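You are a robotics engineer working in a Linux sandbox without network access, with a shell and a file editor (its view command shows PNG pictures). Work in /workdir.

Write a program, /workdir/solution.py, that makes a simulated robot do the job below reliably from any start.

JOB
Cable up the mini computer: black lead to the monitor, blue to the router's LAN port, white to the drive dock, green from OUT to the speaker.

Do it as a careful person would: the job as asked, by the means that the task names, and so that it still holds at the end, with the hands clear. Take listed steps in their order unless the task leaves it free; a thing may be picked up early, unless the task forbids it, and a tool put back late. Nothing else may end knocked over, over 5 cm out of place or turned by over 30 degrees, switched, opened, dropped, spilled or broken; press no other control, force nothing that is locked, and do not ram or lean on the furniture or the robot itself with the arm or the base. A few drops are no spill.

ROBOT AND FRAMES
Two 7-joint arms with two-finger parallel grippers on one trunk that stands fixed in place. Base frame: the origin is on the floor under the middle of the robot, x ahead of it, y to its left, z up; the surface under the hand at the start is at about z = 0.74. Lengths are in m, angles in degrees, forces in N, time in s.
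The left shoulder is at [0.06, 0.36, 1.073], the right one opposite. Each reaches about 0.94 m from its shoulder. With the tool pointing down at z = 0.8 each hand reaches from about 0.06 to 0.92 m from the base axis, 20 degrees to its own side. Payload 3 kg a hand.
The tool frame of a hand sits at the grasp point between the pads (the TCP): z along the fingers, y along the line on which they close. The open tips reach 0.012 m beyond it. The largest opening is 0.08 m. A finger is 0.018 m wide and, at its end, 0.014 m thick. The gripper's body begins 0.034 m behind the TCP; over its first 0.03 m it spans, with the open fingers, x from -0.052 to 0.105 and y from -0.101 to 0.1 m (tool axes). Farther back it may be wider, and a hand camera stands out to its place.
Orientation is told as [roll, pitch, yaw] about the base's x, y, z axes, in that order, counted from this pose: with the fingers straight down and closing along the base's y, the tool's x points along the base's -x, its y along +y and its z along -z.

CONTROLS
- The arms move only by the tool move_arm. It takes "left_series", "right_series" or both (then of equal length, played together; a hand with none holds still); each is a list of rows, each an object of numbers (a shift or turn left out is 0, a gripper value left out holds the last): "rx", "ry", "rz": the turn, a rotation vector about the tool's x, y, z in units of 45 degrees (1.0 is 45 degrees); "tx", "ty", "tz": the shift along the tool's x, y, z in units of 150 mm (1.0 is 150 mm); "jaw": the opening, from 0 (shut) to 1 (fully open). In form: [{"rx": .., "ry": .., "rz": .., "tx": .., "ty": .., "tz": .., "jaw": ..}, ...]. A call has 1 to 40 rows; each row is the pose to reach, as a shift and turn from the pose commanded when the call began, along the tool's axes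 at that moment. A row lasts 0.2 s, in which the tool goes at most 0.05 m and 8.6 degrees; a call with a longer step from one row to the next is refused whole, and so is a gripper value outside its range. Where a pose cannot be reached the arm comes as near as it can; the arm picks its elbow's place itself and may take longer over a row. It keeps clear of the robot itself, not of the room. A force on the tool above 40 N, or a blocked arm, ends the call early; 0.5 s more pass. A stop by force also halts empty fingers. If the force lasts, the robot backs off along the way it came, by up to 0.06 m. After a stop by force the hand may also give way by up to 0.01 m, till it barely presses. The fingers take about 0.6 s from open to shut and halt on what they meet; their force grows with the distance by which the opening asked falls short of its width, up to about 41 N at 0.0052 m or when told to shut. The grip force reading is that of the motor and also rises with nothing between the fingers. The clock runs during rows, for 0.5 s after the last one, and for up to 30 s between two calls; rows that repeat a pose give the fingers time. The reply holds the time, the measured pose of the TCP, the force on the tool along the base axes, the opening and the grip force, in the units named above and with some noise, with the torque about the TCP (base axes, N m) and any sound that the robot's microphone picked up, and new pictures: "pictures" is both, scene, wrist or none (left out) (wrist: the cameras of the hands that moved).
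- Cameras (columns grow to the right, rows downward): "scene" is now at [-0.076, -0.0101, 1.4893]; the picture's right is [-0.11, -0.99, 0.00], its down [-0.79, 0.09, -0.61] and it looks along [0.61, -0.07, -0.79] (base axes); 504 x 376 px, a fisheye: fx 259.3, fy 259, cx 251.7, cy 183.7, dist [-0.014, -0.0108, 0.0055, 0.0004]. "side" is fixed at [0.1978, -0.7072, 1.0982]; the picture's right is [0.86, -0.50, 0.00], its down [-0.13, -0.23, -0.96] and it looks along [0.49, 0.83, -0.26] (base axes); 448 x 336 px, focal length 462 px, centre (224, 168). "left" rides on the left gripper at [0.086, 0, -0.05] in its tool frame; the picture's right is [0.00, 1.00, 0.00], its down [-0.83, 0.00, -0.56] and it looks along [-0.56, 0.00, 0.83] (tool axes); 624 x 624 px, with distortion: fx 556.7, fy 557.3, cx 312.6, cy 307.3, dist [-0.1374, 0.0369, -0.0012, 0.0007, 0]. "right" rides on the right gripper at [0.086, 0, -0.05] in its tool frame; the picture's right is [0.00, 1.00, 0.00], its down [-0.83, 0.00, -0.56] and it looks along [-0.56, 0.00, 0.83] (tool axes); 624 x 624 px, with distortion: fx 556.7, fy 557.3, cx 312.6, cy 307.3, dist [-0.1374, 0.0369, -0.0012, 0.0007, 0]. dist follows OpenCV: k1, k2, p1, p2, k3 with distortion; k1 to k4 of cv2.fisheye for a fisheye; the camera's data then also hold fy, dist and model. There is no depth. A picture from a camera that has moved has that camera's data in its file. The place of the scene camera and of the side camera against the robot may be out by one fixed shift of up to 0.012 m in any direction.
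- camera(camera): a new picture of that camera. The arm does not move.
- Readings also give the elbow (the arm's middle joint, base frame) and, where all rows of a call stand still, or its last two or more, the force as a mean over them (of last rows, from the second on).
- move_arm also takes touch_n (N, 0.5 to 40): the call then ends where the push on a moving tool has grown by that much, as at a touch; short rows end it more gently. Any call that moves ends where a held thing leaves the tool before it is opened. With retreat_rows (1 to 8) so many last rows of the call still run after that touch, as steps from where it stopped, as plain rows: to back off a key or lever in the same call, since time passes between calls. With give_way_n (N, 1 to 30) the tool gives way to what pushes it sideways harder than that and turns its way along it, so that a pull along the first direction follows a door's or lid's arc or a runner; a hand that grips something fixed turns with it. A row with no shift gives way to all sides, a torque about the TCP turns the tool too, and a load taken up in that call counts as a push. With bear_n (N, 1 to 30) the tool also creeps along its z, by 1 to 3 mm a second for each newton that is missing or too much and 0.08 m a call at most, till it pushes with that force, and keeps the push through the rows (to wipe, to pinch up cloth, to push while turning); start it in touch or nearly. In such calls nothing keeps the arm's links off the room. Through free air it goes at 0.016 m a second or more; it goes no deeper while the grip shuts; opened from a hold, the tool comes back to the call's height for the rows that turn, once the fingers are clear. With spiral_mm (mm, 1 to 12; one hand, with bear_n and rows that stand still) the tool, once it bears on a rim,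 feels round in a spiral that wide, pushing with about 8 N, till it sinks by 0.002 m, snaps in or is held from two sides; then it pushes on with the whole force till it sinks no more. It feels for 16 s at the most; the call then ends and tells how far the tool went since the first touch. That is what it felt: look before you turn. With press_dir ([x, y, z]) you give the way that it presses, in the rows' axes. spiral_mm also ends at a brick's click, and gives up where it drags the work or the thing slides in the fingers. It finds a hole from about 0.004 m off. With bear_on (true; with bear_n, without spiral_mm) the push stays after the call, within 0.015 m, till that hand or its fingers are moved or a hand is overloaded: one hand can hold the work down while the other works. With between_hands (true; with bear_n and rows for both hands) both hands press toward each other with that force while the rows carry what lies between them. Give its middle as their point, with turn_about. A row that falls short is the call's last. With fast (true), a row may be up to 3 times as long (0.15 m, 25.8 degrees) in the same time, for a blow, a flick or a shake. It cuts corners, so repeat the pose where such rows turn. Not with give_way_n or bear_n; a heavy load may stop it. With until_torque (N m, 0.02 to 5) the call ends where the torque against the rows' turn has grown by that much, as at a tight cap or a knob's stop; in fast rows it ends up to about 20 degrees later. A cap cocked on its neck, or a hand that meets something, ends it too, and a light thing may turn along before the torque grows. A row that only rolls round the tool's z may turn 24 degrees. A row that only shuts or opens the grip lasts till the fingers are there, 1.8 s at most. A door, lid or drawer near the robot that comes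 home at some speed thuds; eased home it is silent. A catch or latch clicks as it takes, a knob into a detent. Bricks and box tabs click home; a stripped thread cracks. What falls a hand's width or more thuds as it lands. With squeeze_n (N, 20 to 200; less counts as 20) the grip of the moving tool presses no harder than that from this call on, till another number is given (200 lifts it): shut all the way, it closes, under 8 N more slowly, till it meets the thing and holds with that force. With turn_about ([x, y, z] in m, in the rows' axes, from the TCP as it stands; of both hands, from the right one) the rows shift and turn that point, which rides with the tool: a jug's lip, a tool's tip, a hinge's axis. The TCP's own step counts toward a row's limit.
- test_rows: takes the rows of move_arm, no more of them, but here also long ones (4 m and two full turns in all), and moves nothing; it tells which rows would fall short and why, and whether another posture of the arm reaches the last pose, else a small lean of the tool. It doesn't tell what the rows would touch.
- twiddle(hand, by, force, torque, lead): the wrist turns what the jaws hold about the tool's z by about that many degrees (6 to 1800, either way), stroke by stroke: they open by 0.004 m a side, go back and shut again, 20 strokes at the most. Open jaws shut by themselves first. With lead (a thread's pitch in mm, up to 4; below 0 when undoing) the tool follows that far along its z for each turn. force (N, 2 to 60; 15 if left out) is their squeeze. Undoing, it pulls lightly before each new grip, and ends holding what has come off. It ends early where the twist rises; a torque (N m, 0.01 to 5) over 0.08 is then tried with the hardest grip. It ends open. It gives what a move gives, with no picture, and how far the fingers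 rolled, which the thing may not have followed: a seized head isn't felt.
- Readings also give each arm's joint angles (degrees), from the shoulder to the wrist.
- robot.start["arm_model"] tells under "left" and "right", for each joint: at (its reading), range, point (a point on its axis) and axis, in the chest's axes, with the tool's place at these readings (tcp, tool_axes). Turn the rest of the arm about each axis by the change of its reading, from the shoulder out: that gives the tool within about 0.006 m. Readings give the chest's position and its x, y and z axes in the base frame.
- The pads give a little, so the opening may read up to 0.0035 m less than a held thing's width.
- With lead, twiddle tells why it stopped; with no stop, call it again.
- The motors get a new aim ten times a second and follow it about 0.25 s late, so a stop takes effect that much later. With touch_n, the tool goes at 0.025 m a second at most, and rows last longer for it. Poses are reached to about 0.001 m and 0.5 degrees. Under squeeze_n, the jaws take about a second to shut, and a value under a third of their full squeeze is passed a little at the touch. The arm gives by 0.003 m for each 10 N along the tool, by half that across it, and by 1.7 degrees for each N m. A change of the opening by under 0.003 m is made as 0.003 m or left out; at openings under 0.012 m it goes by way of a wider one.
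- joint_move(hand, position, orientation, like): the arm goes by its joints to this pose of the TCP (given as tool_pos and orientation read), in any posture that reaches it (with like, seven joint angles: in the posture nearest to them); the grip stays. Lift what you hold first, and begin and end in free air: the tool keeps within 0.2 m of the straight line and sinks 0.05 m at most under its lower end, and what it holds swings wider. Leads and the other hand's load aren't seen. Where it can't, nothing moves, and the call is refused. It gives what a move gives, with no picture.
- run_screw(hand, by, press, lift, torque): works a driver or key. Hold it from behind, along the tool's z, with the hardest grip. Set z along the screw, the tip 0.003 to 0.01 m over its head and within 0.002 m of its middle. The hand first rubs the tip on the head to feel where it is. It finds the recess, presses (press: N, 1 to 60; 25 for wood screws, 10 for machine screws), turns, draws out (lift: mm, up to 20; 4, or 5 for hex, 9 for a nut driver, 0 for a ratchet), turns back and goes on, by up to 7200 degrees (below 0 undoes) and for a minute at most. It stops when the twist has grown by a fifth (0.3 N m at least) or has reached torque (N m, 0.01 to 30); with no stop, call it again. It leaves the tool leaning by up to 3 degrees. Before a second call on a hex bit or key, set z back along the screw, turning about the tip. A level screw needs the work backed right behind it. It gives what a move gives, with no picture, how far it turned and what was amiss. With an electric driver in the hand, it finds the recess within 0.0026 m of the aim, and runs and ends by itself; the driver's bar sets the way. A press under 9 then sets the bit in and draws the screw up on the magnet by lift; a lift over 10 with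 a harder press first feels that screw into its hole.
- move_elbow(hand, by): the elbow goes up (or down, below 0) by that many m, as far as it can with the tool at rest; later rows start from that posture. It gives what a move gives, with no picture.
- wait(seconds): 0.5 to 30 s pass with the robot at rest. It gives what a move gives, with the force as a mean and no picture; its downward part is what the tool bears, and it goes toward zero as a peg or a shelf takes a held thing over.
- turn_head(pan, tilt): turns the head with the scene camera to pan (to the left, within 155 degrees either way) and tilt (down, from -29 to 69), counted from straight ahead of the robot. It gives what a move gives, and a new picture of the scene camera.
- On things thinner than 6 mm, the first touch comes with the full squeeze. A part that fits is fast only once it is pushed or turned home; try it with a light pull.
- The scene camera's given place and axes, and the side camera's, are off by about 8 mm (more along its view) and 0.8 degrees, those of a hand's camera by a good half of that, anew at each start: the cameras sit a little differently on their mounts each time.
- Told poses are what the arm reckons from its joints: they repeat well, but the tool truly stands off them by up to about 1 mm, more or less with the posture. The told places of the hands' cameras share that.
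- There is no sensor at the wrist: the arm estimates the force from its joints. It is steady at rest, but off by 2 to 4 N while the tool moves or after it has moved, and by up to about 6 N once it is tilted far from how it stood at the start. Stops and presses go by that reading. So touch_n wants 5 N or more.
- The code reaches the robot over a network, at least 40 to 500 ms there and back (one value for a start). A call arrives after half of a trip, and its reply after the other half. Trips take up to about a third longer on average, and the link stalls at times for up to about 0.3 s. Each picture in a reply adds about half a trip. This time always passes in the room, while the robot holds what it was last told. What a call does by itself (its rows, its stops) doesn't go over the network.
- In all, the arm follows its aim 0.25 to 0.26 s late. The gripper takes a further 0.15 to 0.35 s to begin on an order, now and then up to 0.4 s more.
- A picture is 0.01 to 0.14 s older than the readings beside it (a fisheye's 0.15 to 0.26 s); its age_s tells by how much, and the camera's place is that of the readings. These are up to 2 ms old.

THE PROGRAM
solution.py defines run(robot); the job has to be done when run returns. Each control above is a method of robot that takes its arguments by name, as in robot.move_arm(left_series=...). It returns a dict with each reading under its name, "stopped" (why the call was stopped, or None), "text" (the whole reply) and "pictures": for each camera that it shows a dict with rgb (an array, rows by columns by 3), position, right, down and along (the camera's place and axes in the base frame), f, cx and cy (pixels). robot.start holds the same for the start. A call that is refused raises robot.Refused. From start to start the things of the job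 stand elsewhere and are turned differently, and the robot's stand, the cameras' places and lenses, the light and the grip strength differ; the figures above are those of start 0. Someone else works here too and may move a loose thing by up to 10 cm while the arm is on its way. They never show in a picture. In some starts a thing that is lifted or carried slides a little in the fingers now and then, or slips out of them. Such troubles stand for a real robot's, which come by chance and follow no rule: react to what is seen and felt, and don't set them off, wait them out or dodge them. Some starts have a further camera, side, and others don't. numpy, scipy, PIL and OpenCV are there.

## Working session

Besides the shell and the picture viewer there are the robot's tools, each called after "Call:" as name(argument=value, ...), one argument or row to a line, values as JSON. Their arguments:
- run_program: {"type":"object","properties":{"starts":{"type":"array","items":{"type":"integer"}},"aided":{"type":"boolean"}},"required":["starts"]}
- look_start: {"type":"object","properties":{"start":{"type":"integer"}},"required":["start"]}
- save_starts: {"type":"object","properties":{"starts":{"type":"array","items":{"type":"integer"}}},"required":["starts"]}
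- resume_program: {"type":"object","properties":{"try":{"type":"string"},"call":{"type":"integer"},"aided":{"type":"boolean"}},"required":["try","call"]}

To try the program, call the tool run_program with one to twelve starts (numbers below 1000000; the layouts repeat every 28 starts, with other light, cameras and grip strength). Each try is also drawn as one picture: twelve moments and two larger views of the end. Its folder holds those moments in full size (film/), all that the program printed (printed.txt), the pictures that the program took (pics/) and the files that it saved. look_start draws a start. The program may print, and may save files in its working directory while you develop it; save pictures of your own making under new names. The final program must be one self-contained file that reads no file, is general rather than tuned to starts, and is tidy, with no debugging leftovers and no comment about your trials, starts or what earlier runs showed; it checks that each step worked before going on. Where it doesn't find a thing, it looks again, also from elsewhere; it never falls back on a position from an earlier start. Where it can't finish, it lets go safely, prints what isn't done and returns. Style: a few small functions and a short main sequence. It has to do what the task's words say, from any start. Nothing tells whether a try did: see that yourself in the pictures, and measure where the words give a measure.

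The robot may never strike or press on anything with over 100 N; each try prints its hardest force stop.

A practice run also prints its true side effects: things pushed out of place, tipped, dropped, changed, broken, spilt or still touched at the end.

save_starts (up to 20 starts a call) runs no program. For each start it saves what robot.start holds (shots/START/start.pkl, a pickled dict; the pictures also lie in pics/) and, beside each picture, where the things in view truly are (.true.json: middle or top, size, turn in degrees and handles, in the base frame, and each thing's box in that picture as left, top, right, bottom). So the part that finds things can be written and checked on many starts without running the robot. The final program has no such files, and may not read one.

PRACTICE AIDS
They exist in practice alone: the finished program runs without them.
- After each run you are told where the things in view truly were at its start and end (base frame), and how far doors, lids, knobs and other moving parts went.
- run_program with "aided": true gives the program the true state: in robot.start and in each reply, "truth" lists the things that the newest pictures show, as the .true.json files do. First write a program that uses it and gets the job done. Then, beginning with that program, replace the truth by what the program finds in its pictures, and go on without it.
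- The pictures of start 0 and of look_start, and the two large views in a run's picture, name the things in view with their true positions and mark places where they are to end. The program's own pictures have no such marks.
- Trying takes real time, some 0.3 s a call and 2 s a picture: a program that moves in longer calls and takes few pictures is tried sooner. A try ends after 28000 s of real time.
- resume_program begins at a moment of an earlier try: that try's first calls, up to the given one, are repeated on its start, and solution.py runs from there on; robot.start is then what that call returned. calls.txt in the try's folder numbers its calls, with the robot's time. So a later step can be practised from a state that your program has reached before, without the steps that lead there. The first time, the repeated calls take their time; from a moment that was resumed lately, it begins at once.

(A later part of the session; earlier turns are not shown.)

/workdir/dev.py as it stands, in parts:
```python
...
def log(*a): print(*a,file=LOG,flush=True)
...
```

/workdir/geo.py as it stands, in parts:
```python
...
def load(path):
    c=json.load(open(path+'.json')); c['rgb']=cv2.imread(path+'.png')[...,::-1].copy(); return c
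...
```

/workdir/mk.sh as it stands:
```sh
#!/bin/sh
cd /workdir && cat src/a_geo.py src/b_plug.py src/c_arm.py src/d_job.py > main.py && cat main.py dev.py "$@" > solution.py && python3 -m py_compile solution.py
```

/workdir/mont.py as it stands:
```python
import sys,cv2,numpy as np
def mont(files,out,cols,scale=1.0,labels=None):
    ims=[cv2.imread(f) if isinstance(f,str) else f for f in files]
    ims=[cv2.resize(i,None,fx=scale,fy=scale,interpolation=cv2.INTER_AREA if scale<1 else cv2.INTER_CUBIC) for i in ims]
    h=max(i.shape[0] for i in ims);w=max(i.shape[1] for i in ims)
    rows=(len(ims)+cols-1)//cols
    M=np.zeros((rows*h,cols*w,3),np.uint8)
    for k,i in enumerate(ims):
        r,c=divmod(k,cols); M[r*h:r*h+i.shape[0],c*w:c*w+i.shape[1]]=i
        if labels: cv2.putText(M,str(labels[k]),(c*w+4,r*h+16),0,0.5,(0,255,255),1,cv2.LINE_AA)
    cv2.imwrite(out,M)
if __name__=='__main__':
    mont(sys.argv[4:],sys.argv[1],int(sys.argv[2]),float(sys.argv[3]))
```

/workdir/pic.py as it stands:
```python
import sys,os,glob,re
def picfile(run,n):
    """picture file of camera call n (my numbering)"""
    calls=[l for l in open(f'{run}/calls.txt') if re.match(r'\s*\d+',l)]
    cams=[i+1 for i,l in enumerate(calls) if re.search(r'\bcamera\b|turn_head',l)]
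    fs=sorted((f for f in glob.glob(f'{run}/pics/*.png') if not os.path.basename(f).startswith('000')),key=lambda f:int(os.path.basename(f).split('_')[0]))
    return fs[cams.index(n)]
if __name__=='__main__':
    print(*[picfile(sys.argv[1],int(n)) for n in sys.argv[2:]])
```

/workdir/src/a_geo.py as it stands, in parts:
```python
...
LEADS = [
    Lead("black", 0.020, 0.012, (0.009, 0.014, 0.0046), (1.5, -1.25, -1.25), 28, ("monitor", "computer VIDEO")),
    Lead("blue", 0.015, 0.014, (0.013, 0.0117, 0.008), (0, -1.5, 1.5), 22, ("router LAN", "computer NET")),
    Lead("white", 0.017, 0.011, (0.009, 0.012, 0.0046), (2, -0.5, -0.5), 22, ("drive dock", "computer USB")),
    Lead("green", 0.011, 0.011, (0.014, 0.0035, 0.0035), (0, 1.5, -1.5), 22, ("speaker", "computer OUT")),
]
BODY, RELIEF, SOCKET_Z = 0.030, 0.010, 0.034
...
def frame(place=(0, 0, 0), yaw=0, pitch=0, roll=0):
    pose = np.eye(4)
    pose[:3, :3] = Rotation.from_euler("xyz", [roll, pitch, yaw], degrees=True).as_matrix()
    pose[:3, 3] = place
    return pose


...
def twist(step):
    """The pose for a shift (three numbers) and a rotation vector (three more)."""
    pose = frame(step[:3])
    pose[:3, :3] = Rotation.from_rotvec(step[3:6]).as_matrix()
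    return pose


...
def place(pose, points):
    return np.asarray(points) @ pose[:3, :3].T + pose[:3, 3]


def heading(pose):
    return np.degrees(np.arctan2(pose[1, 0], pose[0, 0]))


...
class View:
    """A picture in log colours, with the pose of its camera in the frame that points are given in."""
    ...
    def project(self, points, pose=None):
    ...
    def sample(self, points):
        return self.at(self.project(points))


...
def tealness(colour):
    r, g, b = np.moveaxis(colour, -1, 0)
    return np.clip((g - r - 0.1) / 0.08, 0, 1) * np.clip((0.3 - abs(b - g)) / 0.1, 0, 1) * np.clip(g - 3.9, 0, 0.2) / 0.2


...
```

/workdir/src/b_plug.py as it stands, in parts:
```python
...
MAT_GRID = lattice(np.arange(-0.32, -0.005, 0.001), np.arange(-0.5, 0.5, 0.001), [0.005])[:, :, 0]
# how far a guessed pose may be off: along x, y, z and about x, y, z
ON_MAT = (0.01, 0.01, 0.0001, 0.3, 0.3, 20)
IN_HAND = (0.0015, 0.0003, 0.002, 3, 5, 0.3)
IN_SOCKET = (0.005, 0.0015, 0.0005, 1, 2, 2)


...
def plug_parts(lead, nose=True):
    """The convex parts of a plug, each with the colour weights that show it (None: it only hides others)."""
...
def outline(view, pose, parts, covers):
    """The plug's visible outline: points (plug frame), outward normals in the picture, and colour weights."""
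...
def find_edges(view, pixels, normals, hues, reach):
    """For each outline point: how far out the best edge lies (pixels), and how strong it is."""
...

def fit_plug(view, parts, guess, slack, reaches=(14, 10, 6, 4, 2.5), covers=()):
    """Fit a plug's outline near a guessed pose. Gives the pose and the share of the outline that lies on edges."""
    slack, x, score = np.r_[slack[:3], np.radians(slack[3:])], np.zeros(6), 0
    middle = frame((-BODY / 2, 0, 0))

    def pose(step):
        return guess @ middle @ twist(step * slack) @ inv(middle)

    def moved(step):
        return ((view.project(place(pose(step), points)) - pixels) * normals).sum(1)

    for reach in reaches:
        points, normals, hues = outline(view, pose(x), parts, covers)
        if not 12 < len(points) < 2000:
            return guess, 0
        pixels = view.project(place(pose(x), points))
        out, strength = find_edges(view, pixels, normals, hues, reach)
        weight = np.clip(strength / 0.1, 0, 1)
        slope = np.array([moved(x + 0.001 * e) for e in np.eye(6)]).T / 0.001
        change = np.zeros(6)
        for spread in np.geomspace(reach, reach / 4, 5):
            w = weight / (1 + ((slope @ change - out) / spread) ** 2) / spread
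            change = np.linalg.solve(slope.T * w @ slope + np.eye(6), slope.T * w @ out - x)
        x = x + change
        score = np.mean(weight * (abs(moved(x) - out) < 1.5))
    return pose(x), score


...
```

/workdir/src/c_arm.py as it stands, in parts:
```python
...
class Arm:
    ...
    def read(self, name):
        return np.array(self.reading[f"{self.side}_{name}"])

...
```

```bash
cd /workdir && R=runs/013_start13; python3 mont.py v/a.png 4 0.6 $(python3 pic.py $R 61 75 77 79 91 119 123 201); python3 mont.py v/b.png 4 0.8 $R/last_079.jpg $R/hand_091.jpg $R/last_123.jpg $R/hand_135.jpg $R/hand_201.jpg $R/hand_275.jpg $R/seat_059.jpg $R/hand_048.jpg;  grep -v "^   #" $R/log.txt | cut -c1-150 | grep -v "> recover\|find_board\|> calib\|survey\|OFFSET" | tail -n +105
```

```text
  = see_socket ('computer VIDEO', '(1.1 -0.3 0.1 | 0.0 0.0 0.0)')
  fit hand #275 change (0.5 0.3 0.4 | 0.3 3.6 0.1) score 0.63
  = is_fast (True, '(-0.3 0.0 -0.1 | 0.1 -0.2 0.2)')
> connect blue router LAN
  = choose_grasp left firm cost 11.8 (-176.5 91.0 15.4 | 0.0 -15.0 -88.1) open 20.0 strain 0.69
  = choose_grasp left firm cost 1.5 (-134.5 87.7 15.4 | 0.0 -15.0 -89.5) open 23.0 strain 0.75
  = choose_grasp left firm cost 1.5 (-133.4 88.5 15.4 | 0.0 -15.0 -90.9) open 23.0 strain 0.75
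> take left blue
  fit last #289 change (2.1 0.2 -0.4 | -0.1 -0.0 0.1) score 0.97
> insert left router LAN
  = see_socket ('router LAN', '(1.8 -0.1 -0.3 | 0.0 0.0 0.0)')
  fit hand #301 change (0.2 0.3 0.3 | -0.4 0.8 0.0) score 0.75
  = is_fast (True, '(-2.6 0.2 0.4 | 0.3 0.1 0.2)')
  fit seat #311 change (0.1 0.1 -0.1 | 0.1 0.3 0.2) score 0.99
  fit seat #311 change (7.1 0.1 -0.1 | 0.1 0.3 0.2) score 0.99
  = see_seated (0.1 0.1 -0.1 | 0.1 0.3 0.2)
> connect blue computer NET
  = choose_grasp left firm cost 18.7 (-179.6 83.6 15.4 | 0.0 -15.0 -71.1) open 20.0 strain 0.67
  = choose_grasp left firm cost 21.2 (-179.0 84.0 15.4 | 0.0 -15.0 -72.1) open 18.0 strain 0.67
> take left blue
  fit last #317 change (2.1 0.2 -0.4 | -0.0 -0.1 -0.0) score 0.97
> insert left computer NET
  = see_socket ('computer NET', '(0.9 -0.5 -0.1 | 0.0 0.0 0.0)')
  fit hand #329 change (0.5 0.3 0.5 | 1.2 1.0 -0.0) score 0.91
  = is_fast (True, '(-1.9 0.2 0.2 | 0.2 -0.0 -0.4)')
  fit seat #339 change (0.1 -0.3 0.3 | 0.0 -0.2 -0.2) score 0.96
  fit seat #339 change (7.1 -0.3 0.3 | 0.0 -0.2 -0.2) score 0.96
  = see_seated (0.1 -0.3 0.3 | 0.0 -0.2 -0.2)
> connect white drive dock
  = choose_grasp right firm cost 13.3 (-176.6 -90.1 15.8 | -1.0 -15.0 89.6) open 20.1 strain 0.84
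  = choose_grasp right firm cost 7.4 (-134.6 -93.0 15.4 | 0.0 -15.0 88.9) open 22.0 strain 0.88
  = choose_grasp right firm cost 2.5 (-134.4 -90.9 15.4 | 0.0 -15.0 89.9) open 22.0 strain 0.89
> take right white
  fit last #346 change (0.5 0.2 0.7 | 0.0 -0.1 0.0) score 1.00
> insert right drive dock
  = see_socket ('drive dock', '(1.3 0.1 0.3 | 0.0 0.0 0.0)')
  fit hand #358 change (0.2 0.5 -0.5 | -0.1 -0.2 0.2) score 1.00
  = is_fast (True, '(-0.6 -0.4 0.4 | 0.2 -0.0 0.1)')
  fit seat #368 change (0.7 -0.6 0.4 | -1.0 -0.5 -0.2) score 1.00
  fit seat #368 change (7.7 -0.6 0.4 | -1.0 -0.5 -0.1) score 1.00
  = see_seated (0.7 -0.6 0.4 | -1.0 -0.5 -0.2)
> connect white computer USB
  = choose_grasp left firm cost 20.0 (-179.4 -79.2 15.8 | -1.0 -15.0 73.5) open 20.1 strain 0.91
  = choose_grasp left firm cost 25.7 (-179.2 -80.0 15.4 | 0.0 -15.0 73.6) open 20.0 strain 0.91
> take left white
  fit last #375 change (-0.1 0.3 0.4 | -0.0 0.1 0.2) score 1.00
> insert left computer USB
  = see_socket ('computer USB', '(2.0 0.1 -0.2 | 0.0 0.0 0.0)')
  fit hand #387 change (0.0 0.3 0.1 | -0.1 -0.2 0.2) score 1.00
  = is_fast (True, '(-1.5 -0.4 0.5 | 0.2 0.0 -0.3)')
  fit seat #397 change (0.3 -0.3 0.5 | 0.1 -0.3 -0.3) score 1.00
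  fit seat #397 change (7.3 -0.3 0.5 | 0.1 -0.3 -0.3) score 1.00
  = see_seated (0.3 -0.3 0.5 | 0.1 -0.3 -0.3)
> connect green speaker
  = choose_grasp right firm cost 3.3 (-101.2 -99.4 18.8 | -6.9 -29.8 93.2) open 19.5 strain 0.87
  = choose_grasp right loose cost 20.5 (-60.0 -92.1 17.7 | -12.0 0.0 90.1) open 20.0 strain 0.97
  = choose_grasp right firm cost 3.2 (-101.5 -99.8 18.7 | -6.9 -29.8 93.6) open 19.5 strain 0.87
> take right green
  fit last #404 change (1.4 0.0 -0.4 | -0.2 -0.3 0.1) score 1.00
> insert right speaker
  = see_socket ('speaker', '(1.0 0.4 0.5 | 0.0 0.0 0.0)')
  fit hand #416 change (1.6 0.3 -0.2 | -1.5 -0.4 0.3) score 0.93
  = is_fast (True, '(2.0 -0.1 -0.1 | 0.1 0.3 -0.5)')
  fit seat #426 change (2.2 0.5 0.3 | -0.2 -0.4 -0.3) score 0.82
  fit seat #426 change (9.1 0.5 0.4 | -0.2 -0.5 -0.3) score 0.82
  = see_seated (2.2 0.5 0.3 | -0.2 -0.4 -0.3)
> connect green computer OUT
  = choose_grasp left loose cost 20.3 (-63.6 -92.6 17.7 | -12.0 0.0 73.9) open 20.0 strain 0.85
  = choose_grasp left loose cost 20.3 (-64.1 -93.3 17.7 | -12.0 0.0 74.1) open 20.0 strain 0.85
> take left green
  fit last #433 change (1.2 -0.7 -0.6 | -0.4 -0.5 -0.4) score 0.89
  = choose_spot (-120.0 -27.7 5.5 | 0.0 0.0 0.0)
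> lay_down left
  = choose_grasp left firm cost 1.6 (-135.0 -27.4 15.4 | 0.0 -15.0 22.1) open 19.0 strain 0.72
  = choose_grasp left firm cost 1.6 (-135.9 -27.9 15.4 | 0.0 -15.0 21.8) open 19.0 strain 0.72
> take left green
  fit last #449 change (0.2 -0.2 0.5 | -0.2 1.2 0.3) score 0.90
> insert left computer OUT
  = see_socket ('computer OUT', '(0.9 -0.1 0.2 | 0.0 0.0 0.0)')
  fit hand #461 change (-1.6 0.3 0.7 | 1.6 1.1 0.1) score 0.88
  = is_fast (True, '(-1.2 -0.1 0.1 | -0.1 -0.2 -0.5)')
  fit seat #471 change (0.5 -0.3 -0.0 | 0.0 0.4 0.3) score 1.00
  fit seat #471 change (7.5 -0.3 0.0 | 0.0 0.3 0.3) score 1.00
  = see_seated (0.5 -0.3 -0.0 | 0.0 0.4 0.3)
> connect black monitor
  fit seat #473 change (6.4 -0.5 0.5 | -0.0 -1.5 1.2) score 0.51
  fit seat #473 change (9.2 -0.3 0.2 | -0.1 -1.0 1.9) score 0.56
  = see_seated (2.2 -0.3 0.2 | -0.1 -1.0 1.9)
> connect black computer VIDEO
  fit seat #475 change (1.1 -0.0 -1.1 | -0.1 1.6 -1.7) score 0.93
  fit seat #475 change (8.1 -0.0 -1.0 | -0.1 1.5 -1.7) score 0.93
  = see_seated (1.1 -0.0 -1.0 | -0.1 1.5 -1.7)
> connect blue router LAN
  fit seat #477 change (0.6 0.2 -0.2 | -0.0 0.5 0.6) score 0.99
  fit seat #477 change (7.6 0.2 -0.2 | -0.0 0.5 0.6) score 0.99
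  = see_seated (0.6 0.2 -0.2 | -0.0 0.5 0.6)
> connect blue computer NET
  fit seat #479 change (-0.0 -0.1 0.3 | 0.1 -0.1 -1.4) score 0.99
  fit seat #479 change (7.0 -0.1 0.3 | 0.0 -0.1 -1.4) score 0.99
  = see_seated (-0.0 -0.1 0.3 | 0.1 -0.1 -1.4)
> connect white drive dock
  fit seat #481 change (-0.3 -0.5 0.7 | 1.2 -1.2 0.7) score 1.00
  fit seat #481 change (6.7 -0.5 0.7 | 1.2 -1.2 0.7) score 1.00
  = see_seated (-0.3 -0.5 0.7 | 1.2 -1.2 0.7)
> connect white computer USB
  fit seat #483 change (0.4 -0.4 0.5 | -0.0 -0.5 0.5) score 1.00
  fit seat #483 change (7.4 -0.4 0.6 | -0.0 -0.5 0.5) score 1.00
  = see_seated (0.4 -0.4 0.5 | -0.0 -0.5 0.5)
> connect green speaker
  fit seat #486 change (2.5 0.9 0.3 | -0.3 -0.5 -0.5) score 0.80
  fit seat #486 change (9.5 1.0 0.4 | -0.3 -0.5 -0.5) score 0.83
  = see_seated (2.5 1.0 0.4 | -0.3 -0.5 -0.5)
> connect green computer OUT
  fit seat #489 change (0.4 -0.0 0.0 | -0.1 0.2 0.4) score 1.00
  fit seat #489 change (7.4 -0.0 0.1 | -0.1 0.2 0.4) score 1.00
  = see_seated (0.4 -0.0 0.0 | -0.1 0.2 0.4)
END real 1858 s
```

View /workdir/v/a.png

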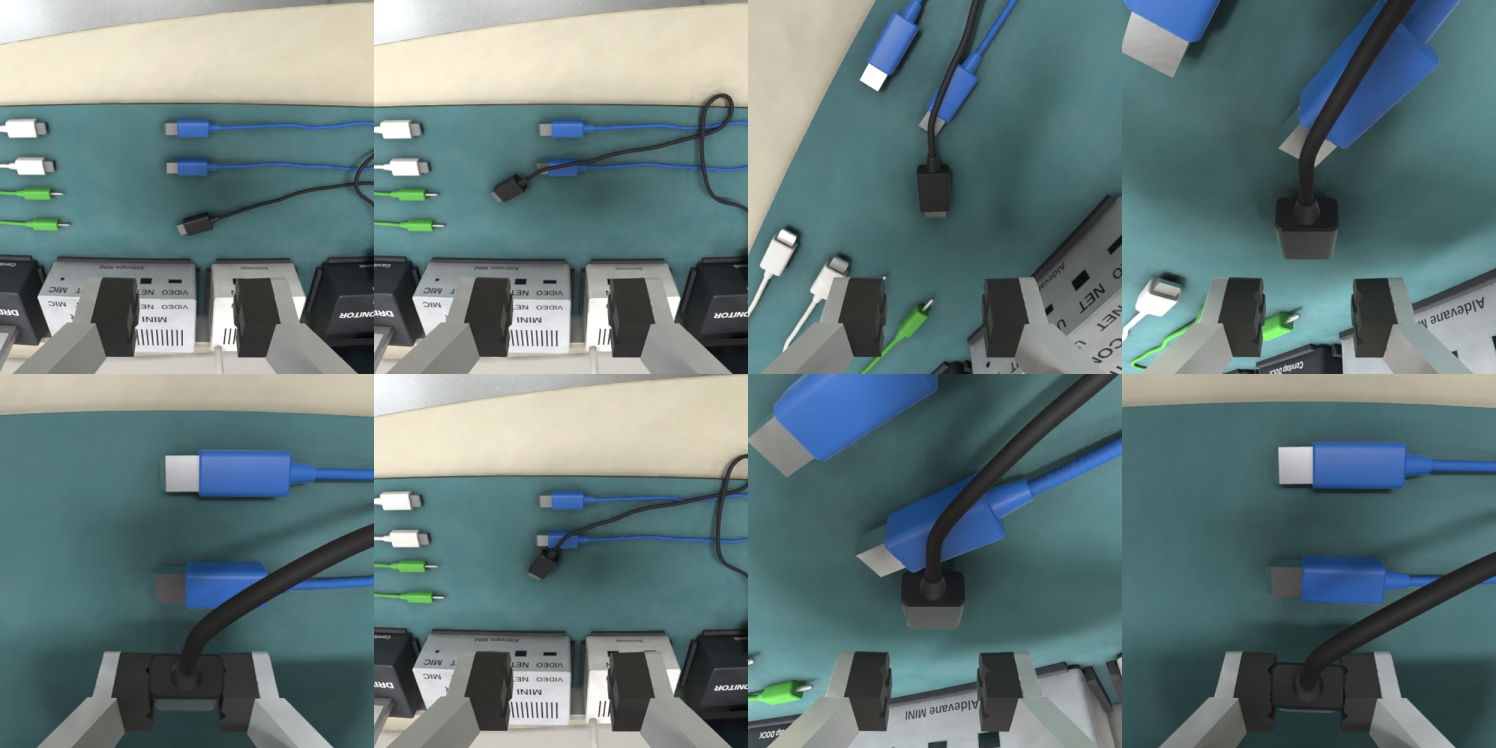

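View /workdir/v/b.png

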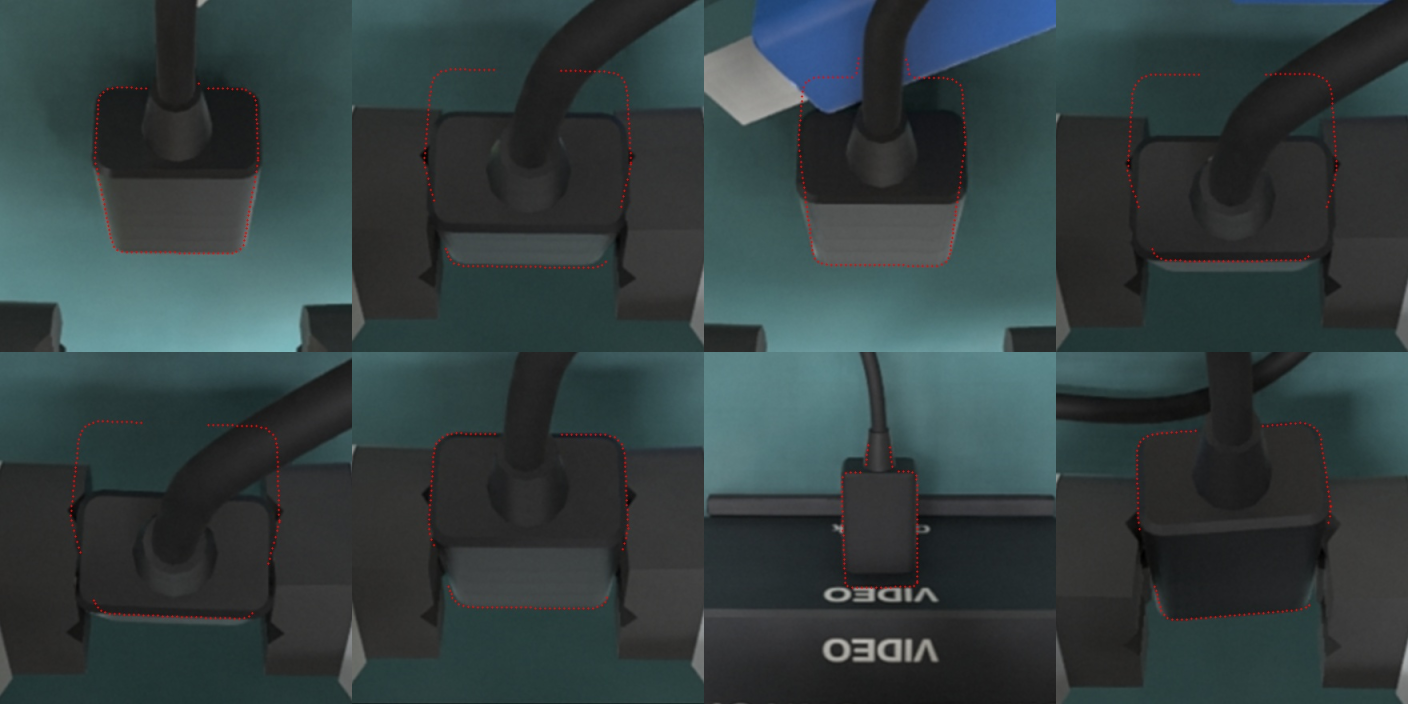

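```bash
cd /workdir && R=runs/013_start3; grep -n "connect blue router" -A14 $R/log.txt | head -24 | cut -c1-200; python3 mont.py v/a.png 3 0.8 $(python3 pic.py $R 79 155) $(python3 pic.py runs/013_start13 473 475 486 489)
```

```text
283:> connect blue router LAN
284-   #255 t=503 r 12 (-330.4 -601.9 355.4 | -0.3 0.2 0.2) F [ 0.4  0.9 -0.5] gap 30.3    j [-129  130  136   16]
285-   #256 t=506 l 9 (-203.9 81.5 250.4 | 0.1 5.0 0.2) F [-2.5  0.9 -0.3] gap 30.3    j [ -6  17 118  11]
286-  survey #257 [('blue', -176.3, 85.8, -89), ('blue', -133.2, 85.1, -84), ('white', -176.2, -86.7, 90), ('white', -134.1, -86.5, 90), ('green', -100.2, -86.6, 90), ('green', -58.2, -86.8, 90)]
287-  = choose_grasp left firm cost 11.9 (-176.3 90.5 15.4 | 0.0 -15.0 -89.1) open 20.0 strain 0.71
288-  = choose_grasp left firm cost 26.5 (-134.0 92.7 15.4 | 0.0 -15.0 -84.1) open 23.0 strain 0.77
289-   #258 t=512 l 16 (-133.5 100.5 130.1 | 0.2 9.8 -84.5) F [ 0.7  0.2 -1.1] gap 30.3    j [-11  22 108 -57]
290-  survey #259 [('blue', -175.9, 85.8, -91), ('blue', -133.4, 85.7, -86), ('white', -134.0, -88.0, 89), ('green', -99.6, -87.5, 91), ('green', -57.9, -87.7, 90)]
291-  = choose_grasp left firm cost 15.2 (-134.3 93.7 16.7 | 3.1 -15.0 -86.8) open 23.3 strain 0.75
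292-> take left blue
293-   #260 t=515 l 6 (-134.7 93.6 46.3 | 2.6 -14.6 -86.7) F [ 0.6  0.9 -0.4] gap 23.3    j [-26  31 114 -77]
294-  fit last #261 change (1.6 -0.1 0.2 | -0.1 0.7 -0.2) score 0.89
295-   #262 t=516 l 3 (-134.1 93.5 30.8 | 3.2 -15.0 -86.8) F [ 1.3 -0.1 -1.1] gap 23.3    j [-26  30 113 -77]
296-   #263 t=518 l 5 (-133.3 93.9 29.8 | 3.2 -15.1 -86.8) F [ 0.3  1.7 -0.2] gap 23.3 7 TOUCH  j [-25  30 113 -77]
297-!! take #263 the fingers came down on something
--
837:> connect blue router LAN
838-   #669 t=1266 r 12 (-330.5 -601.6 354.6 | -0.2 0.0 0.0) F [ 1.3 -0.4 -1.8] gap 29.6    j [-44  32 137 -21]
839-   #670 t=1268 l 9 (-204.7 83.0 250.2 | -0.0 4.9 0.1) F [ 0.1  0.6 -0.1] gap 30.0    j [-100   79  112  -34]
840-  survey #671 [('blue', -133.9, 84.1, -84)]
841-  = choose_grasp left loose cost 28.3 (-135.2 91.0 18.3 | 4.0 0.0 -84.2) open 23.3 strain 0.76
842-   #672 t=1272 l 16 (-134.5 98.8 129.9 | -0.1 10.0 -84.3) F [-1.5  0.6 -2.4] gap 30.0    j [-107   94  104 -113]
843-  survey #673 [('blue', -133.9, 82.9, -86)]
844-  = choose_grasp left firm cost 20.5 (-134.4 90.6 15.5 | 0.0 -15.0 -85.9) open 23.0 strain 0.77
```

View /workdir/v/a.png

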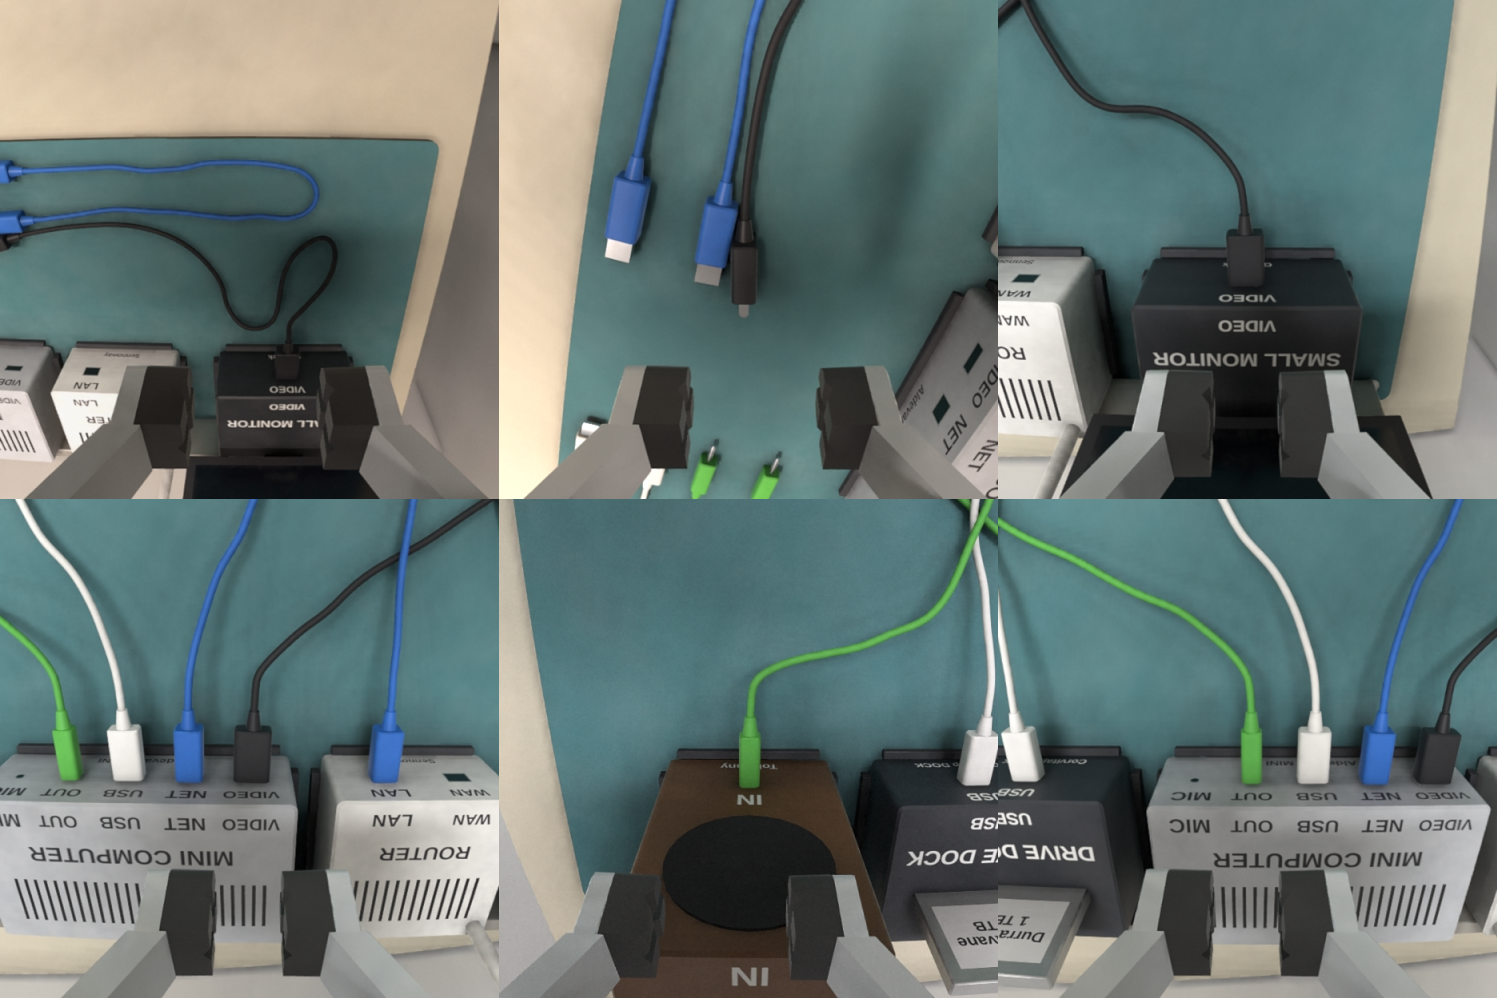

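```bash
cd /workdir && cat > u7.py <<'E'
import sys,re,numpy as np
for run in sys.argv[1:]:
    for side in 'lr':
        J=[]
        for l in open(run+'/log.txt'):
            m=re.match(r'   #(\d+) t=(\d+) (\w) .* j \[(.*)\]',l)
            if m and m.group(3)==side: J.append([int(m.group(1))]+[int(x) for x in m.group(4).split()])
        J=np.array(J)
        print(run,side,'j1',J[:,1].min(),J[:,1].max(),'j3',J[:,2].min(),J[:,2].max(),'j7',J[:,4].min(),J[:,4].max(),' j3 seq',J[::max(1,len(J)//24),2].tolist())
E
python3 u7.py runs/011_start0 runs/013_start13 runs/013_start3; python3 -c "
import pickle
s=pickle.load(open('shots/0/start.pkl','rb'))
for side in ('left','right'):
    m=s['arm_model'][side]
    print(m if side=='left' else '')
"; grep -n "^   #" runs/013_start3/log.txt | sed -n '150,175p' | cut -c1-140
```

```text
runs/011_start0 l j1 -21 49 j3 -20 45 j7 -54 93  j3 seq [-2, 8, 29, 36, 40, 39, 10, 13, 14, 13, 14, 17, 27, 24, 1, 15, 14, 35, 37, -16, 6, 6, 21, 23, -5, -2, -1, 4]
runs/011_start0 r j1 -28 59 j3 -31 44 j7 -85 98  j3 seq [7, 20, 44, 25, 11, 11, 11, 4, 23, 1, 9, 10, 29, 27, -14, 3, 3, 15, 41, -24, -21, 4, 4, -13, -9, -26, -17, -17]
runs/013_start13 l j1 -19 78 j3 -70 23 j7 -125 79  j3 seq [3, 21, -15, -8, -26, -13, -40, -41, -35, -24, -44, -42, -33, -60, -40, -19, -32, -24, -65, -34, -46, -20, -22, -1, 2]
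runs/013_start13 r j1 0 68 j3 -44 34 j7 -56 94  j3 seq [5, 0, 22, 11, 18, 30, 29, 30, -20, -6, -4, -4, -3, -3, 5, -15, 18, 33, 33, -39, -32, -24, -32, -32, -32, -37, -23, -24, -33]
runs/013_start3 l j1 -160 31 j3 -26 149 j7 -132 77  j3 seq [1, 16, -4, -2, -17, 0, 2, 12, 27, 42, 48, 50, 60, 32, 128, 139, 142, 140, 105, 58, 86, 85, 104, 85, 114, 138]
runs/013_start3 r j1 -130 49 j3 -11 143 j7 -105 86  j3 seq [3, 7, 12, 17, 23, 13, 21, 31, 126, 128, 130, 143, 128, 122, 117, 140, 124, 122, 52, 54, 57, 58, 57, 53, 49, 21, 32]
{'at': [5.51, 3.59, -1.5, 118.48, 0.08, 57.93, 3.92], 'range': [[-164.0, 164.0], [-99.0, 99.0], [-164.0, 164.0], [6.0, 174.0], [-164.0, 164.0], [-33.0, 179.0], [-209.0, 119.0]], 'point': [[0.06, 0.36, 0.0], [0.06, 0.36, 0.0], [0.0797, 0.3581, 0.3154], [0.1618, 0.3524, 0.3102], [0.5301, 0.3268, 0.1763], [0.5301, 0.3268, 0.1763], [0.6179, 0.3207, 0.0693]], 'axis': [[0.0, 0.0, -1.0], [0.096, 0.9954, 0.0], [-0.0622, 0.006, -0.998], [0.0699, 0.9976, 0.0016], [-0.8454, 0.0584, 0.5309], [0.0692, 0.9976, 0.0005], [0.0, -0.0005, 1.0]], 'slides': [False, False, False, False, False, False, False], 'tcp': [0.6179, 0.3208, -0.0307], 'tool_axes': [[-1.0, 0.0008, 0.0], [0.0008, 1.0, 0.0005], [0.0, 0.0005, -1.0]]}

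267:   #241 t=474 r 19 (-201.7 -81.4 255.4 | 0.2 4.7 -0.1) F [ 0.8  0.3 -1.3] gap 30.3    j [-112  138   74   24]
269:   #243 t=478 r 9 (-200.5 -281.1 255.1 | 0.1 5.3 0.0) F [ 1.2  1.  -1.8] gap 30.3    j [-110  129  105   10]
271:   #245 t=482 r 14 (-330.9 -602.4 354.4 | -0.1 -0.1 0.1) F [ 1.7 -0.5 -0.2] gap 30.3    j [-128  128  136   18]
272:   #246 t=484 l 8 (-230.9 129.6 250.3 | -0.1 4.8 -29.9) F [-1.  -1.8 -1.3] gap 30.3    j [ -6  12 126 -22]
274:   #248 t=488 l 9 (-230.9 329.3 250.7 | 0.2 5.1 -30.0) F [-1.7  1.9 -0.6] gap 30.3    j [-17   1 122 -43]
276:   #250 t=491 l 10 (-330.9 156.7 354.0 | 0.0 0.0 0.0) F [-0.5  1.4 -0.7] gap 30.3    j [ -9  11 139  -1]
277:   #251 t=495 r 18 (-228.3 -126.2 253.5 | 0.0 5.3 29.9) F [ 1.6  0.2 -1.1] gap 30.3    j [-107  136   88   -6]
279:   #253 t=499 r 9 (-228.2 -327.2 254.4 | 0.0 4.6 29.9) F [ 0.1  0.5 -1.1] gap 30.3    j [-105  124  116  -18]
284:   #255 t=503 r 12 (-330.4 -601.9 355.4 | -0.3 0.2 0.2) F [ 0.4  0.9 -0.5] gap 30.3    j [-129  130  136   16]
285:   #256 t=506 l 9 (-203.9 81.5 250.4 | 0.1 5.0 0.2) F [-2.5  0.9 -0.3] gap 30.3    j [ -6  17 118  11]
289:   #258 t=512 l 16 (-133.5 100.5 130.1 | 0.2 9.8 -84.5) F [ 0.7  0.2 -1.1] gap 30.3    j [-11  22 108 -57]
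293:   #260 t=515 l 6 (-134.7 93.6 46.3 | 2.6 -14.6 -86.7) F [ 0.6  0.9 -0.4] gap 23.3    j [-26  31 114 -77]
295:   #262 t=516 l 3 (-134.1 93.5 30.8 | 3.2 -15.0 -86.8) F [ 1.3 -0.1 -1.1] gap 23.3    j [-26  30 113 -77]
296:   #263 t=518 l 5 (-133.3 93.9 29.8 | 3.2 -15.1 -86.8) F [ 0.3  1.7 -0.2] gap 23.3 7 TOUCH  j [-25  30 113 -77]
299:   #264 t=519 l 5 (-153.8 94.1 79.3 | 3.2 -15.0 -86.8) F [-0.6  0.5 -1.1] gap 23.3    j [-30  35 119 -78]
301:   #265 t=523 l 16 (-205.4 82.3 250.2 | -0.4 5.0 -0.2) F [-1.6 -0.4  0. ] gap 30.3    j [-14  24 119  12]
305:   #267 t=529 l 16 (-133.1 100.9 130.0 | 0.3 10.1 -84.0) F [-1.4 -0.3 -1.9] gap 30.3    j [-16  27 108 -54]
309:   #269 t=533 l 6 (-135.1 94.1 46.0 | 1.8 -15.0 -86.5) F [-0.1  0.3 -0.9] gap 23.3    j [-31  36 113 -73]
311:   #271 t=534 l 3 (-133.5 93.0 30.3 | 2.3 -14.9 -86.7) F [-0.2  0.1 -1.7] gap 23.3    j [-29  34 112 -73]
312:   #272 t=535 l 5 (-133.3 94.2 29.9 | 2.6 -14.9 -86.7) F [-0.5 -0.1 -1.7] gap 23.3 7 TOUCH  j [-29  34 112 -73]
315:   #273 t=537 l 5 (-153.2 94.1 80.0 | 2.1 -15.0 -86.6) F [-0.6 -0.5 -1.5] gap 23.3    j [-34  39 118 -74]
317:   #274 t=541 l 16 (-204.4 81.5 250.1 | 0.0 4.9 0.3) F [-0.1 -1.  -1.1] gap 30.3    j [-20  30 118  13]
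321:   #276 t=547 l 16 (-134.0 99.9 129.4 | -0.2 9.8 -84.3) F [ 1.2  1.4 -0.1] gap 30.3    j [-20  32 108 -53]
325:   #278 t=550 l 6 (-134.0 95.0 46.0 | 2.2 -14.6 -86.7) F [-1.  -0.1 -1.4] gap 23.3    j [-34  39 112 -68]
327:   #280 t=552 l 3 (-134.2 93.0 30.5 | 2.3 -15.1 -86.7) F [-1.   0.7 -1.1] gap 23.3    j [-33  38 112 -68]
328:   #281 t=553 l 5 (-133.3 93.3 30.2 | 2.1 -15.2 -86.6) F [ 0.4  1.  -0.4] gap 23.3 7 TOUCH  j [-33  38 111 -69]
```

```bash
cd /workdir && mkdir -p old && cp -r src old/src_013 && python3 - <<'E'
p='src/b_plug.py'; s=open(p).read()
s=s.replace('''ON_MAT = (0.01, 0.01, 0.0001, 0.3, 0.3, 20)
IN_HAND = (0.0015, 0.0003, 0.002, 3, 5, 0.3)
IN_SOCKET = (0.005, 0.0015, 0.0005, 1, 2, 2)
''','''LYING = (0.006, 0.003, 0.003, 6, 8, 8)
UNMOVED = (0.001, 0.001, 0.0005, 0.3, 1, 2)
IN_HAND = (0.0015, 0.0003, 0.002, 3, 5, 0.3)
IN_SOCKET = (0.001, 0.001, 0.0005, 1, 1, 1)


def middle(plug):
    return place(plug, (-BODY / 2, 0, 0))


def angles(plug):
    """Roll, pitch (nose down) and yaw."""
    return Rotation.from_matrix(plug[:3, :3]).as_euler("xyz", degrees=True)
''')
i=s.index('def fit_plug')
s=s[:i]+'''def fit_plug(views, parts, guess, slack, reaches=(14, 10, 6, 4, 2.5), covers=()):
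    """Fit a plug's outline near a guessed pose. Gives the pose and the share of the outline that lies on edges."""
    slack, x, score = np.r_[slack[:3], np.radians(slack[3:])], np.zeros(6), 0
    centre = frame((-BODY / 2, 0, 0))

    def pose(step):
        return guess @ centre @ twist(step * slack) @ inv(centre)

    def across(step):
        plug = pose(step)
        return np.concatenate([(view.project(place(plug, points)) * normals).sum(1) for view, points, normals, _ in seen])

    for reach in reaches:
        seen = [(view, *outline(view, pose(x), parts, covers)) for view in views]
        if not all(12 < len(points) < 2000 for _, points, _, _ in seen):
            return guess, 0
        out, strength = np.hstack([find_edges(view, view.project(place(pose(x), points)), normals, hues, reach)
                                   for view, points, normals, hues in seen])
        weight, start = np.clip(strength / 0.1, 0, 1), across(x)
        slope = np.array([across(x + 0.001 * e) - start for e in np.eye(6)]).T / 0.001
        change = np.zeros(6)
        for spread in np.geomspace(reach, reach / 4, 5):
            w = weight / (1 + ((slope @ change - out) / spread) ** 2) / spread
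            change = np.linalg.solve(slope.T * w @ slope + np.eye(6), slope.T * w @ out - x)
        x = x + change
        score = np.mean(weight * (abs(across(x) - start - out) < 1.5))
    return pose(x), score


def best_fits(views, parts, guesses, *options):
    return sorted((fit_plug(views, parts, guess, *options) for guess in guesses), key=lambda fit: -fit[1])


def colour_masks(view):
    """The pixels that may belong to each lead, going by their colour as against the mat's."""
    floor = np.nan_to_num(view.sample(MAT_GRID))
    mat = np.median(floor[tealness(floor) >= min(tealness(floor).max(), 0.9)], axis=0)
    r, g, b = cv2.split(cv2.GaussianBlur(view.colour - mat, (0, 0), 1))
    bare = ((abs(r - g) < 0.14) & (abs(b - g) < 0.14)).astype(np.float32)
    light = g - cv2.GaussianBlur(g * bare, (0, 0), 20) / (cv2.GaussianBlur(bare, (0, 0), 20) + 0.001)
    blue, green = b - g > 0.2, (b - g < -0.25) & (r - g < 0.15)
    grey = (r - g > 0.14) & ~blue & ~green
    return {"black": grey & (light < 0.15), "blue": blue, "green": green, "white": grey & (light > 0) & (b - g > -0.1)}


class Survey:
    """What board-frame views show on the mat: the loose plugs as (lead, pose), and where anything lies."""

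    def __init__(self, views, leads=LEADS, around=(0, 0, 0), radius=1):
        self.views, self.masks = views, [colour_masks(view) for view in views]
        near = norm((MAT_GRID - around)[..., :2], axis=-1) < radius
        found = [(score, lead, pose) for lead in leads
                 for pose, score in find_plugs(views, lead, near & self.shows(MAT_GRID, [lead], 0))]
        self.plugs = []
        for _, lead, pose in sorted(found, key=lambda f: -f[0]):
            if all(norm(middle(pose) - middle(other)) > 0.009 for _, other in self.plugs):
                self.plugs.append((lead, pose))

    def shows(self, points, leads, unseen):
        """Whether each point has the colour of one of the leads in every view."""
        return np.all([map_coordinates(np.any([masks[lead.name] for lead in leads], axis=0),
                                       np.moveaxis(view.project(points)[..., ::-1], -1, 0), order=0, cval=unseen)
                       for view, masks in zip(self.views, self.masks)], axis=0)

    def clutter(self, points):
        """The share of these points at which something may lie."""
        return self.shows(points, LEADS, 1).mean()


def find_plugs(views, lead, mask):
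    """The plugs, as (pose, score), at the thick places of a lead's colour on the mat grid."""
    thick = cv2.GaussianBlur(cv2.distanceTransform(mask.astype(np.uint8), cv2.DIST_L2, 5), (0, 0), 2)
    thick[MAT_GRID[..., 0] > -0.018] = 0
    parts, plugs = plug_parts(lead), []
    lies = {lead.height: 0, lead.width: 90} if lead.width != lead.height else {lead.height: 0}
    for _ in range(6):
        if thick.max() < 3:
            break
        x, y, _ = seed = MAT_GRID[np.unravel_index(thick.argmax(), thick.shape)]
        guesses = [frame((x, y, height / 2), yaw, 0, roll) @ frame((BODY / 2, 0, 0))
                   for height, roll in lies.items() for yaw in range(0, 360, 30)]
        guesses = [pose @ frame(roll=roll) for pose, _ in best_fits(views, parts, guesses, LYING, (14, 8, 4))[:3]
                   for roll in (0, 30, -30)]
        pose, score = best_fits(views, parts, guesses, LYING, (10, 6, 4, 2.5))[0]
        thick[norm(MAT_GRID - seed, axis=-1) < 0.012] = 0
        if score > 0.55 and -0.002 < middle(pose)[2] < 0.025:
            plugs.append((level_out(lead, pose), score))
            local = place(inv(frame(middle(pose), heading(pose))), MAT_GRID)
            thick[(abs(local[..., 0]) < 0.026) & (abs(local[..., 1]) < lead.width / 2)] = 0
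    return plugs


def level_out(lead, plug):
    """Of the poses in which a plug looks the same, the one that is rolled least."""
    period = 90 if lead.width == lead.height else 180
    return plug @ frame(roll=-period * round(angles(plug)[0] / period))
'''
open(p,'w').write(s)
E
cat > u8.py <<'E'
import pickle,time,sys
exec(open('src/a_geo.py').read()); exec(open('src/b_plug.py').read())
from pic import picfile
np.set_printoptions(precision=1,suppress=True,linewidth=200)
def load(run,n,kind='survey'):
    d=pickle.load(open(f'{run}/{kind}_{n:03d}.pkl','rb'))
    pic=dict(d[0]); pic['rgb']=cv2.imread(picfile(run,n))[...,::-1]
    return View(pic,d[1])
def show(s): return [(l.name,(middle(p)*1000).round(1).tolist(),angles(p).round().astype(int).tolist()) for l,p in s.plugs]
if __name__=='__main__':
  _fp=find_plugs
  def find_plugs(v,l,m):
    r=_fp(v,l,m); print('     ',l.name,[round(float(s),2) for p,s in r]); return r
  for run,ns in (('runs/013_start3',[(32,),(32,34),(46,),(46,48),(77,),(152,155),(257,259)]),('runs/013_start13',[(75,77),(119,),(119,121),(185,187)])):
    for n in ns:
        t=time.time(); s=Survey([load(run,k) for k in n])
        print(run,n,'%.1fs'%(time.time()-t)); 
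        for r in sorted(show(s)): print('   ',*r)
E
python3 u8.py
```

```text
      black [1.0, 0.95, 0.95, 1.0]
      blue [0.98, 1.0, 0.98]
      white [1.0, 1.0, 0.63, 0.83]
      green [1.0, 1.0, 1.0]
runs/013_start3 (32,) 5.4s
    black [-99.1, 84.1, 3.6] [-11, -5, -91]
    black [-58.2, 84.1, 5.8] [-10, -2, -90]
    blue [-174.7, 85.2, 2.4] [83, -2, -89]
    blue [-132.3, 85.1, 3.4] [83, -2, -89]
    green [-99.4, -87.1, 3.9] [-8, -3, 91]
    green [-57.4, -86.3, 4.2] [16, 37, 56]
    white [-176.4, -86.5, 5.3] [2, -2, 90]
    white [-134.1, -86.8, 5.0] [3, -1, 90]
    white [-131.9, 75.6, 7.2] [-72, 16, -87]
      black [0.94, 0.91]
      blue [0.59, 0.79]
      white [0.58, 0.61]
      green [0.95, 0.79]
runs/013_start3 (32, 34) 4.3s
    black [-100.5, 84.5, 5.2] [-5, 0, -90]
    black [-58.1, 84.3, 4.8] [-1, 2, -90]
    blue [-176.1, 85.7, 6.7] [-47, -4, -90]
    blue [-134.2, 86.0, 7.7] [-43, -4, -90]
    green [-100.7, -86.5, 6.1] [17, -2, 90]
    green [-58.0, -86.9, 4.9] [-6, -2, 91]
    white [-134.7, -85.7, 6.2] [-8, -4, 91]
    white [-131.1, -90.1, -0.9] [1, 2, 88]
      black [0.88, 1.0, 0.86]
      blue [0.81, 1.0, 0.84, 1.0, 0.85]
      white [1.0, 1.0, 0.64]
      green [1.0, 1.0, 1.0]
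runs/013_start3 (46,) 5.2s
    black [-104.0, 14.4, -0.5] [3, 12, -61]
    black [-100.9, 77.1, 1.0] [-2, -5, -64]
    blue [-174.9, 85.0, 2.9] [39, 14, -83]
    blue [-134.9, 84.4, 10.0] [-30, 18, -74]
    green [-99.3, -87.0, 3.5] [-8, -3, 92]
    green [-56.8, -86.5, 3.2] [16, 37, 56]
    white [-176.2, -86.6, 4.8] [3, -2, 90]
    white [-133.7, -86.9, 4.1] [2, -1, 90]
    white [-94.8, 70.5, 1.6] [-16, -12, 122]
      black [0.92, 0.99]
      blue [0.74, 0.78]
      white [0.97, 0.83]
      green [0.98]
runs/013_start3 (46, 48) 5.6s
    black [-107.9, 15.4, 6.1] [3, 14, -61]
    black [-101.7, 76.8, 1.7] [5, -7, -65]
    blue [-176.0, 85.8, 5.6] [4, -4, -90]
    blue [-133.2, 85.2, 6.3] [-4, -6, -86]
    green [-57.1, -87.1, 3.7] [-6, -3, 91]
    white [-176.1, -86.8, 4.6] [-1, -4, 90]
    white [-133.9, -86.8, 4.5] [4, -4, 90]
      black [0.72]
      blue [0.99, 1.0, 0.97, 1.0]
      white [1.0, 1.0, 0.56, 1.0]
      green [1.0, 1.0, 1.0, 1.0]
runs/013_start3 (77,) 5.7s
    black [-111.2, 70.5, 3.6] [-53, -6, -74]
    blue [-174.4, 85.3, 1.1] [82, -4, -90]
    blue [-133.3, 84.8, 7.1] [81, -1, -84]
    green [-99.5, -86.9, 3.7] [-8, -2, 91]
    green [-55.5, -87.6, 1.2] [16, 36, 58]
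    white [-176.5, -86.2, 5.3] [1, -2, 90]
    white [-134.7, -86.1, 6.1] [15, 0, 89]
    white [-130.8, 73.3, 7.2] [-70, -10, -93]
      black [0.75]
      blue [0.83, 0.86]
      white [0.65, 0.61]
      green [0.91, 0.96]
runs/013_start3 (152, 155) 4.7s
    black [-116.1, 71.1, 9.4] [89, -1, -74]
    blue [-175.8, 86.4, 6.3] [3, -3, -90]
    blue [-133.1, 86.0, 7.3] [-8, -1, -86]
    green [-99.7, -86.2, 4.7] [-6, -3, 91]
    green [-57.8, -86.1, 5.0] [-7, -4, 92]
    white [-176.3, -84.9, 5.5] [0, 4, 88]
    white [-133.5, -84.8, 4.2] [-61, -1, 90]
      black [0.76]
      blue [0.84, 0.79]
      white [0.78, 0.93]
      green [0.82, 0.96]
runs/013_start3 (257, 259) 3.1s
    black [-116.2, 70.5, 8.5] [89, 1, -74]
    blue [-176.1, 85.7, 6.7] [-24, -3, -90]
    blue [-133.2, 85.2, 6.9] [-8, -1, -86]
    green [-99.5, -86.8, 4.4] [-1, -4, 91]
    green [-57.1, -87.0, 4.0] [28, -6, 94]
    white [-176.0, -86.7, 4.7] [0, -2, 90]
    white [-134.0, -86.5, 5.5] [3, -3, 90]
      black [0.99]
      blue [0.87, 0.78]
      white [0.82, 0.98, 0.58]
      green [0.96]
runs/013_start13 (75, 77) 3.2s
    black [-109.8, 24.5, 6.1] [0, 13, -54]
    blue [-176.9, 86.8, 6.2] [-2, -2, -90]
    blue [-134.4, 82.1, 5.0] [-3, -1, -90]
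    green [-56.8, -87.9, 2.4] [-5, -2, 91]
    white [-176.7, -85.9, 5.1] [-2, -4, 90]
    white [-175.5, 75.5, 7.8] [78, -3, 90]
    white [-134.5, -86.2, 4.9] [0, -4, 90]
      black [0.9]
      blue [1.0, 0.86]
      white []
      green [1.0, 1.0, 1.0, 1.0]
runs/013_start13 (119,) 3.9s
    black [-103.5, 61.0, 2.4] [13, 11, -32]
    blue [-174.8, 86.0, 1.9] [83, -5, -89]
    blue [-133.3, 82.0, 4.8] [-29, -1, -88]
    green [-99.7, -86.2, 3.8] [-6, -3, 92]
    green [-56.9, -86.0, 3.1] [16, 37, 56]
      black [0.95]
      blue [0.85, 0.76]
      white [0.82]
      green [1.0]
runs/013_start13 (119, 121) 5.2s
    black [-105.2, 60.0, 6.7] [3, 17, -31]
    blue [-176.4, 86.8, 6.2] [6, -2, -89]
    blue [-134.2, 82.0, 5.6] [0, 5, -88]
    green [-100.6, -85.3, 5.2] [-5, -4, 92]
    white [-134.7, -85.3, 5.6] [0, -4, 91]
      black [0.94]
      blue [0.78, 0.9]
      white [0.69]
      green [0.88, 0.99, 0.78]
runs/013_start13 (185, 187) 6.9s
    black [-109.6, 63.0, 6.8] [-1, 17, -26]
    blue [-176.5, 86.6, 5.5] [-1, 2, -89]
    blue [-134.4, 81.9, 6.3] [82, -2, -91]
    green [-101.0, -85.1, 5.6] [-6, -4, 92]
    green [-59.4, -90.3, 6.0] [-22, 22, -72]
    white [-134.9, -85.3, 5.6] [-3, -4, 91]
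```

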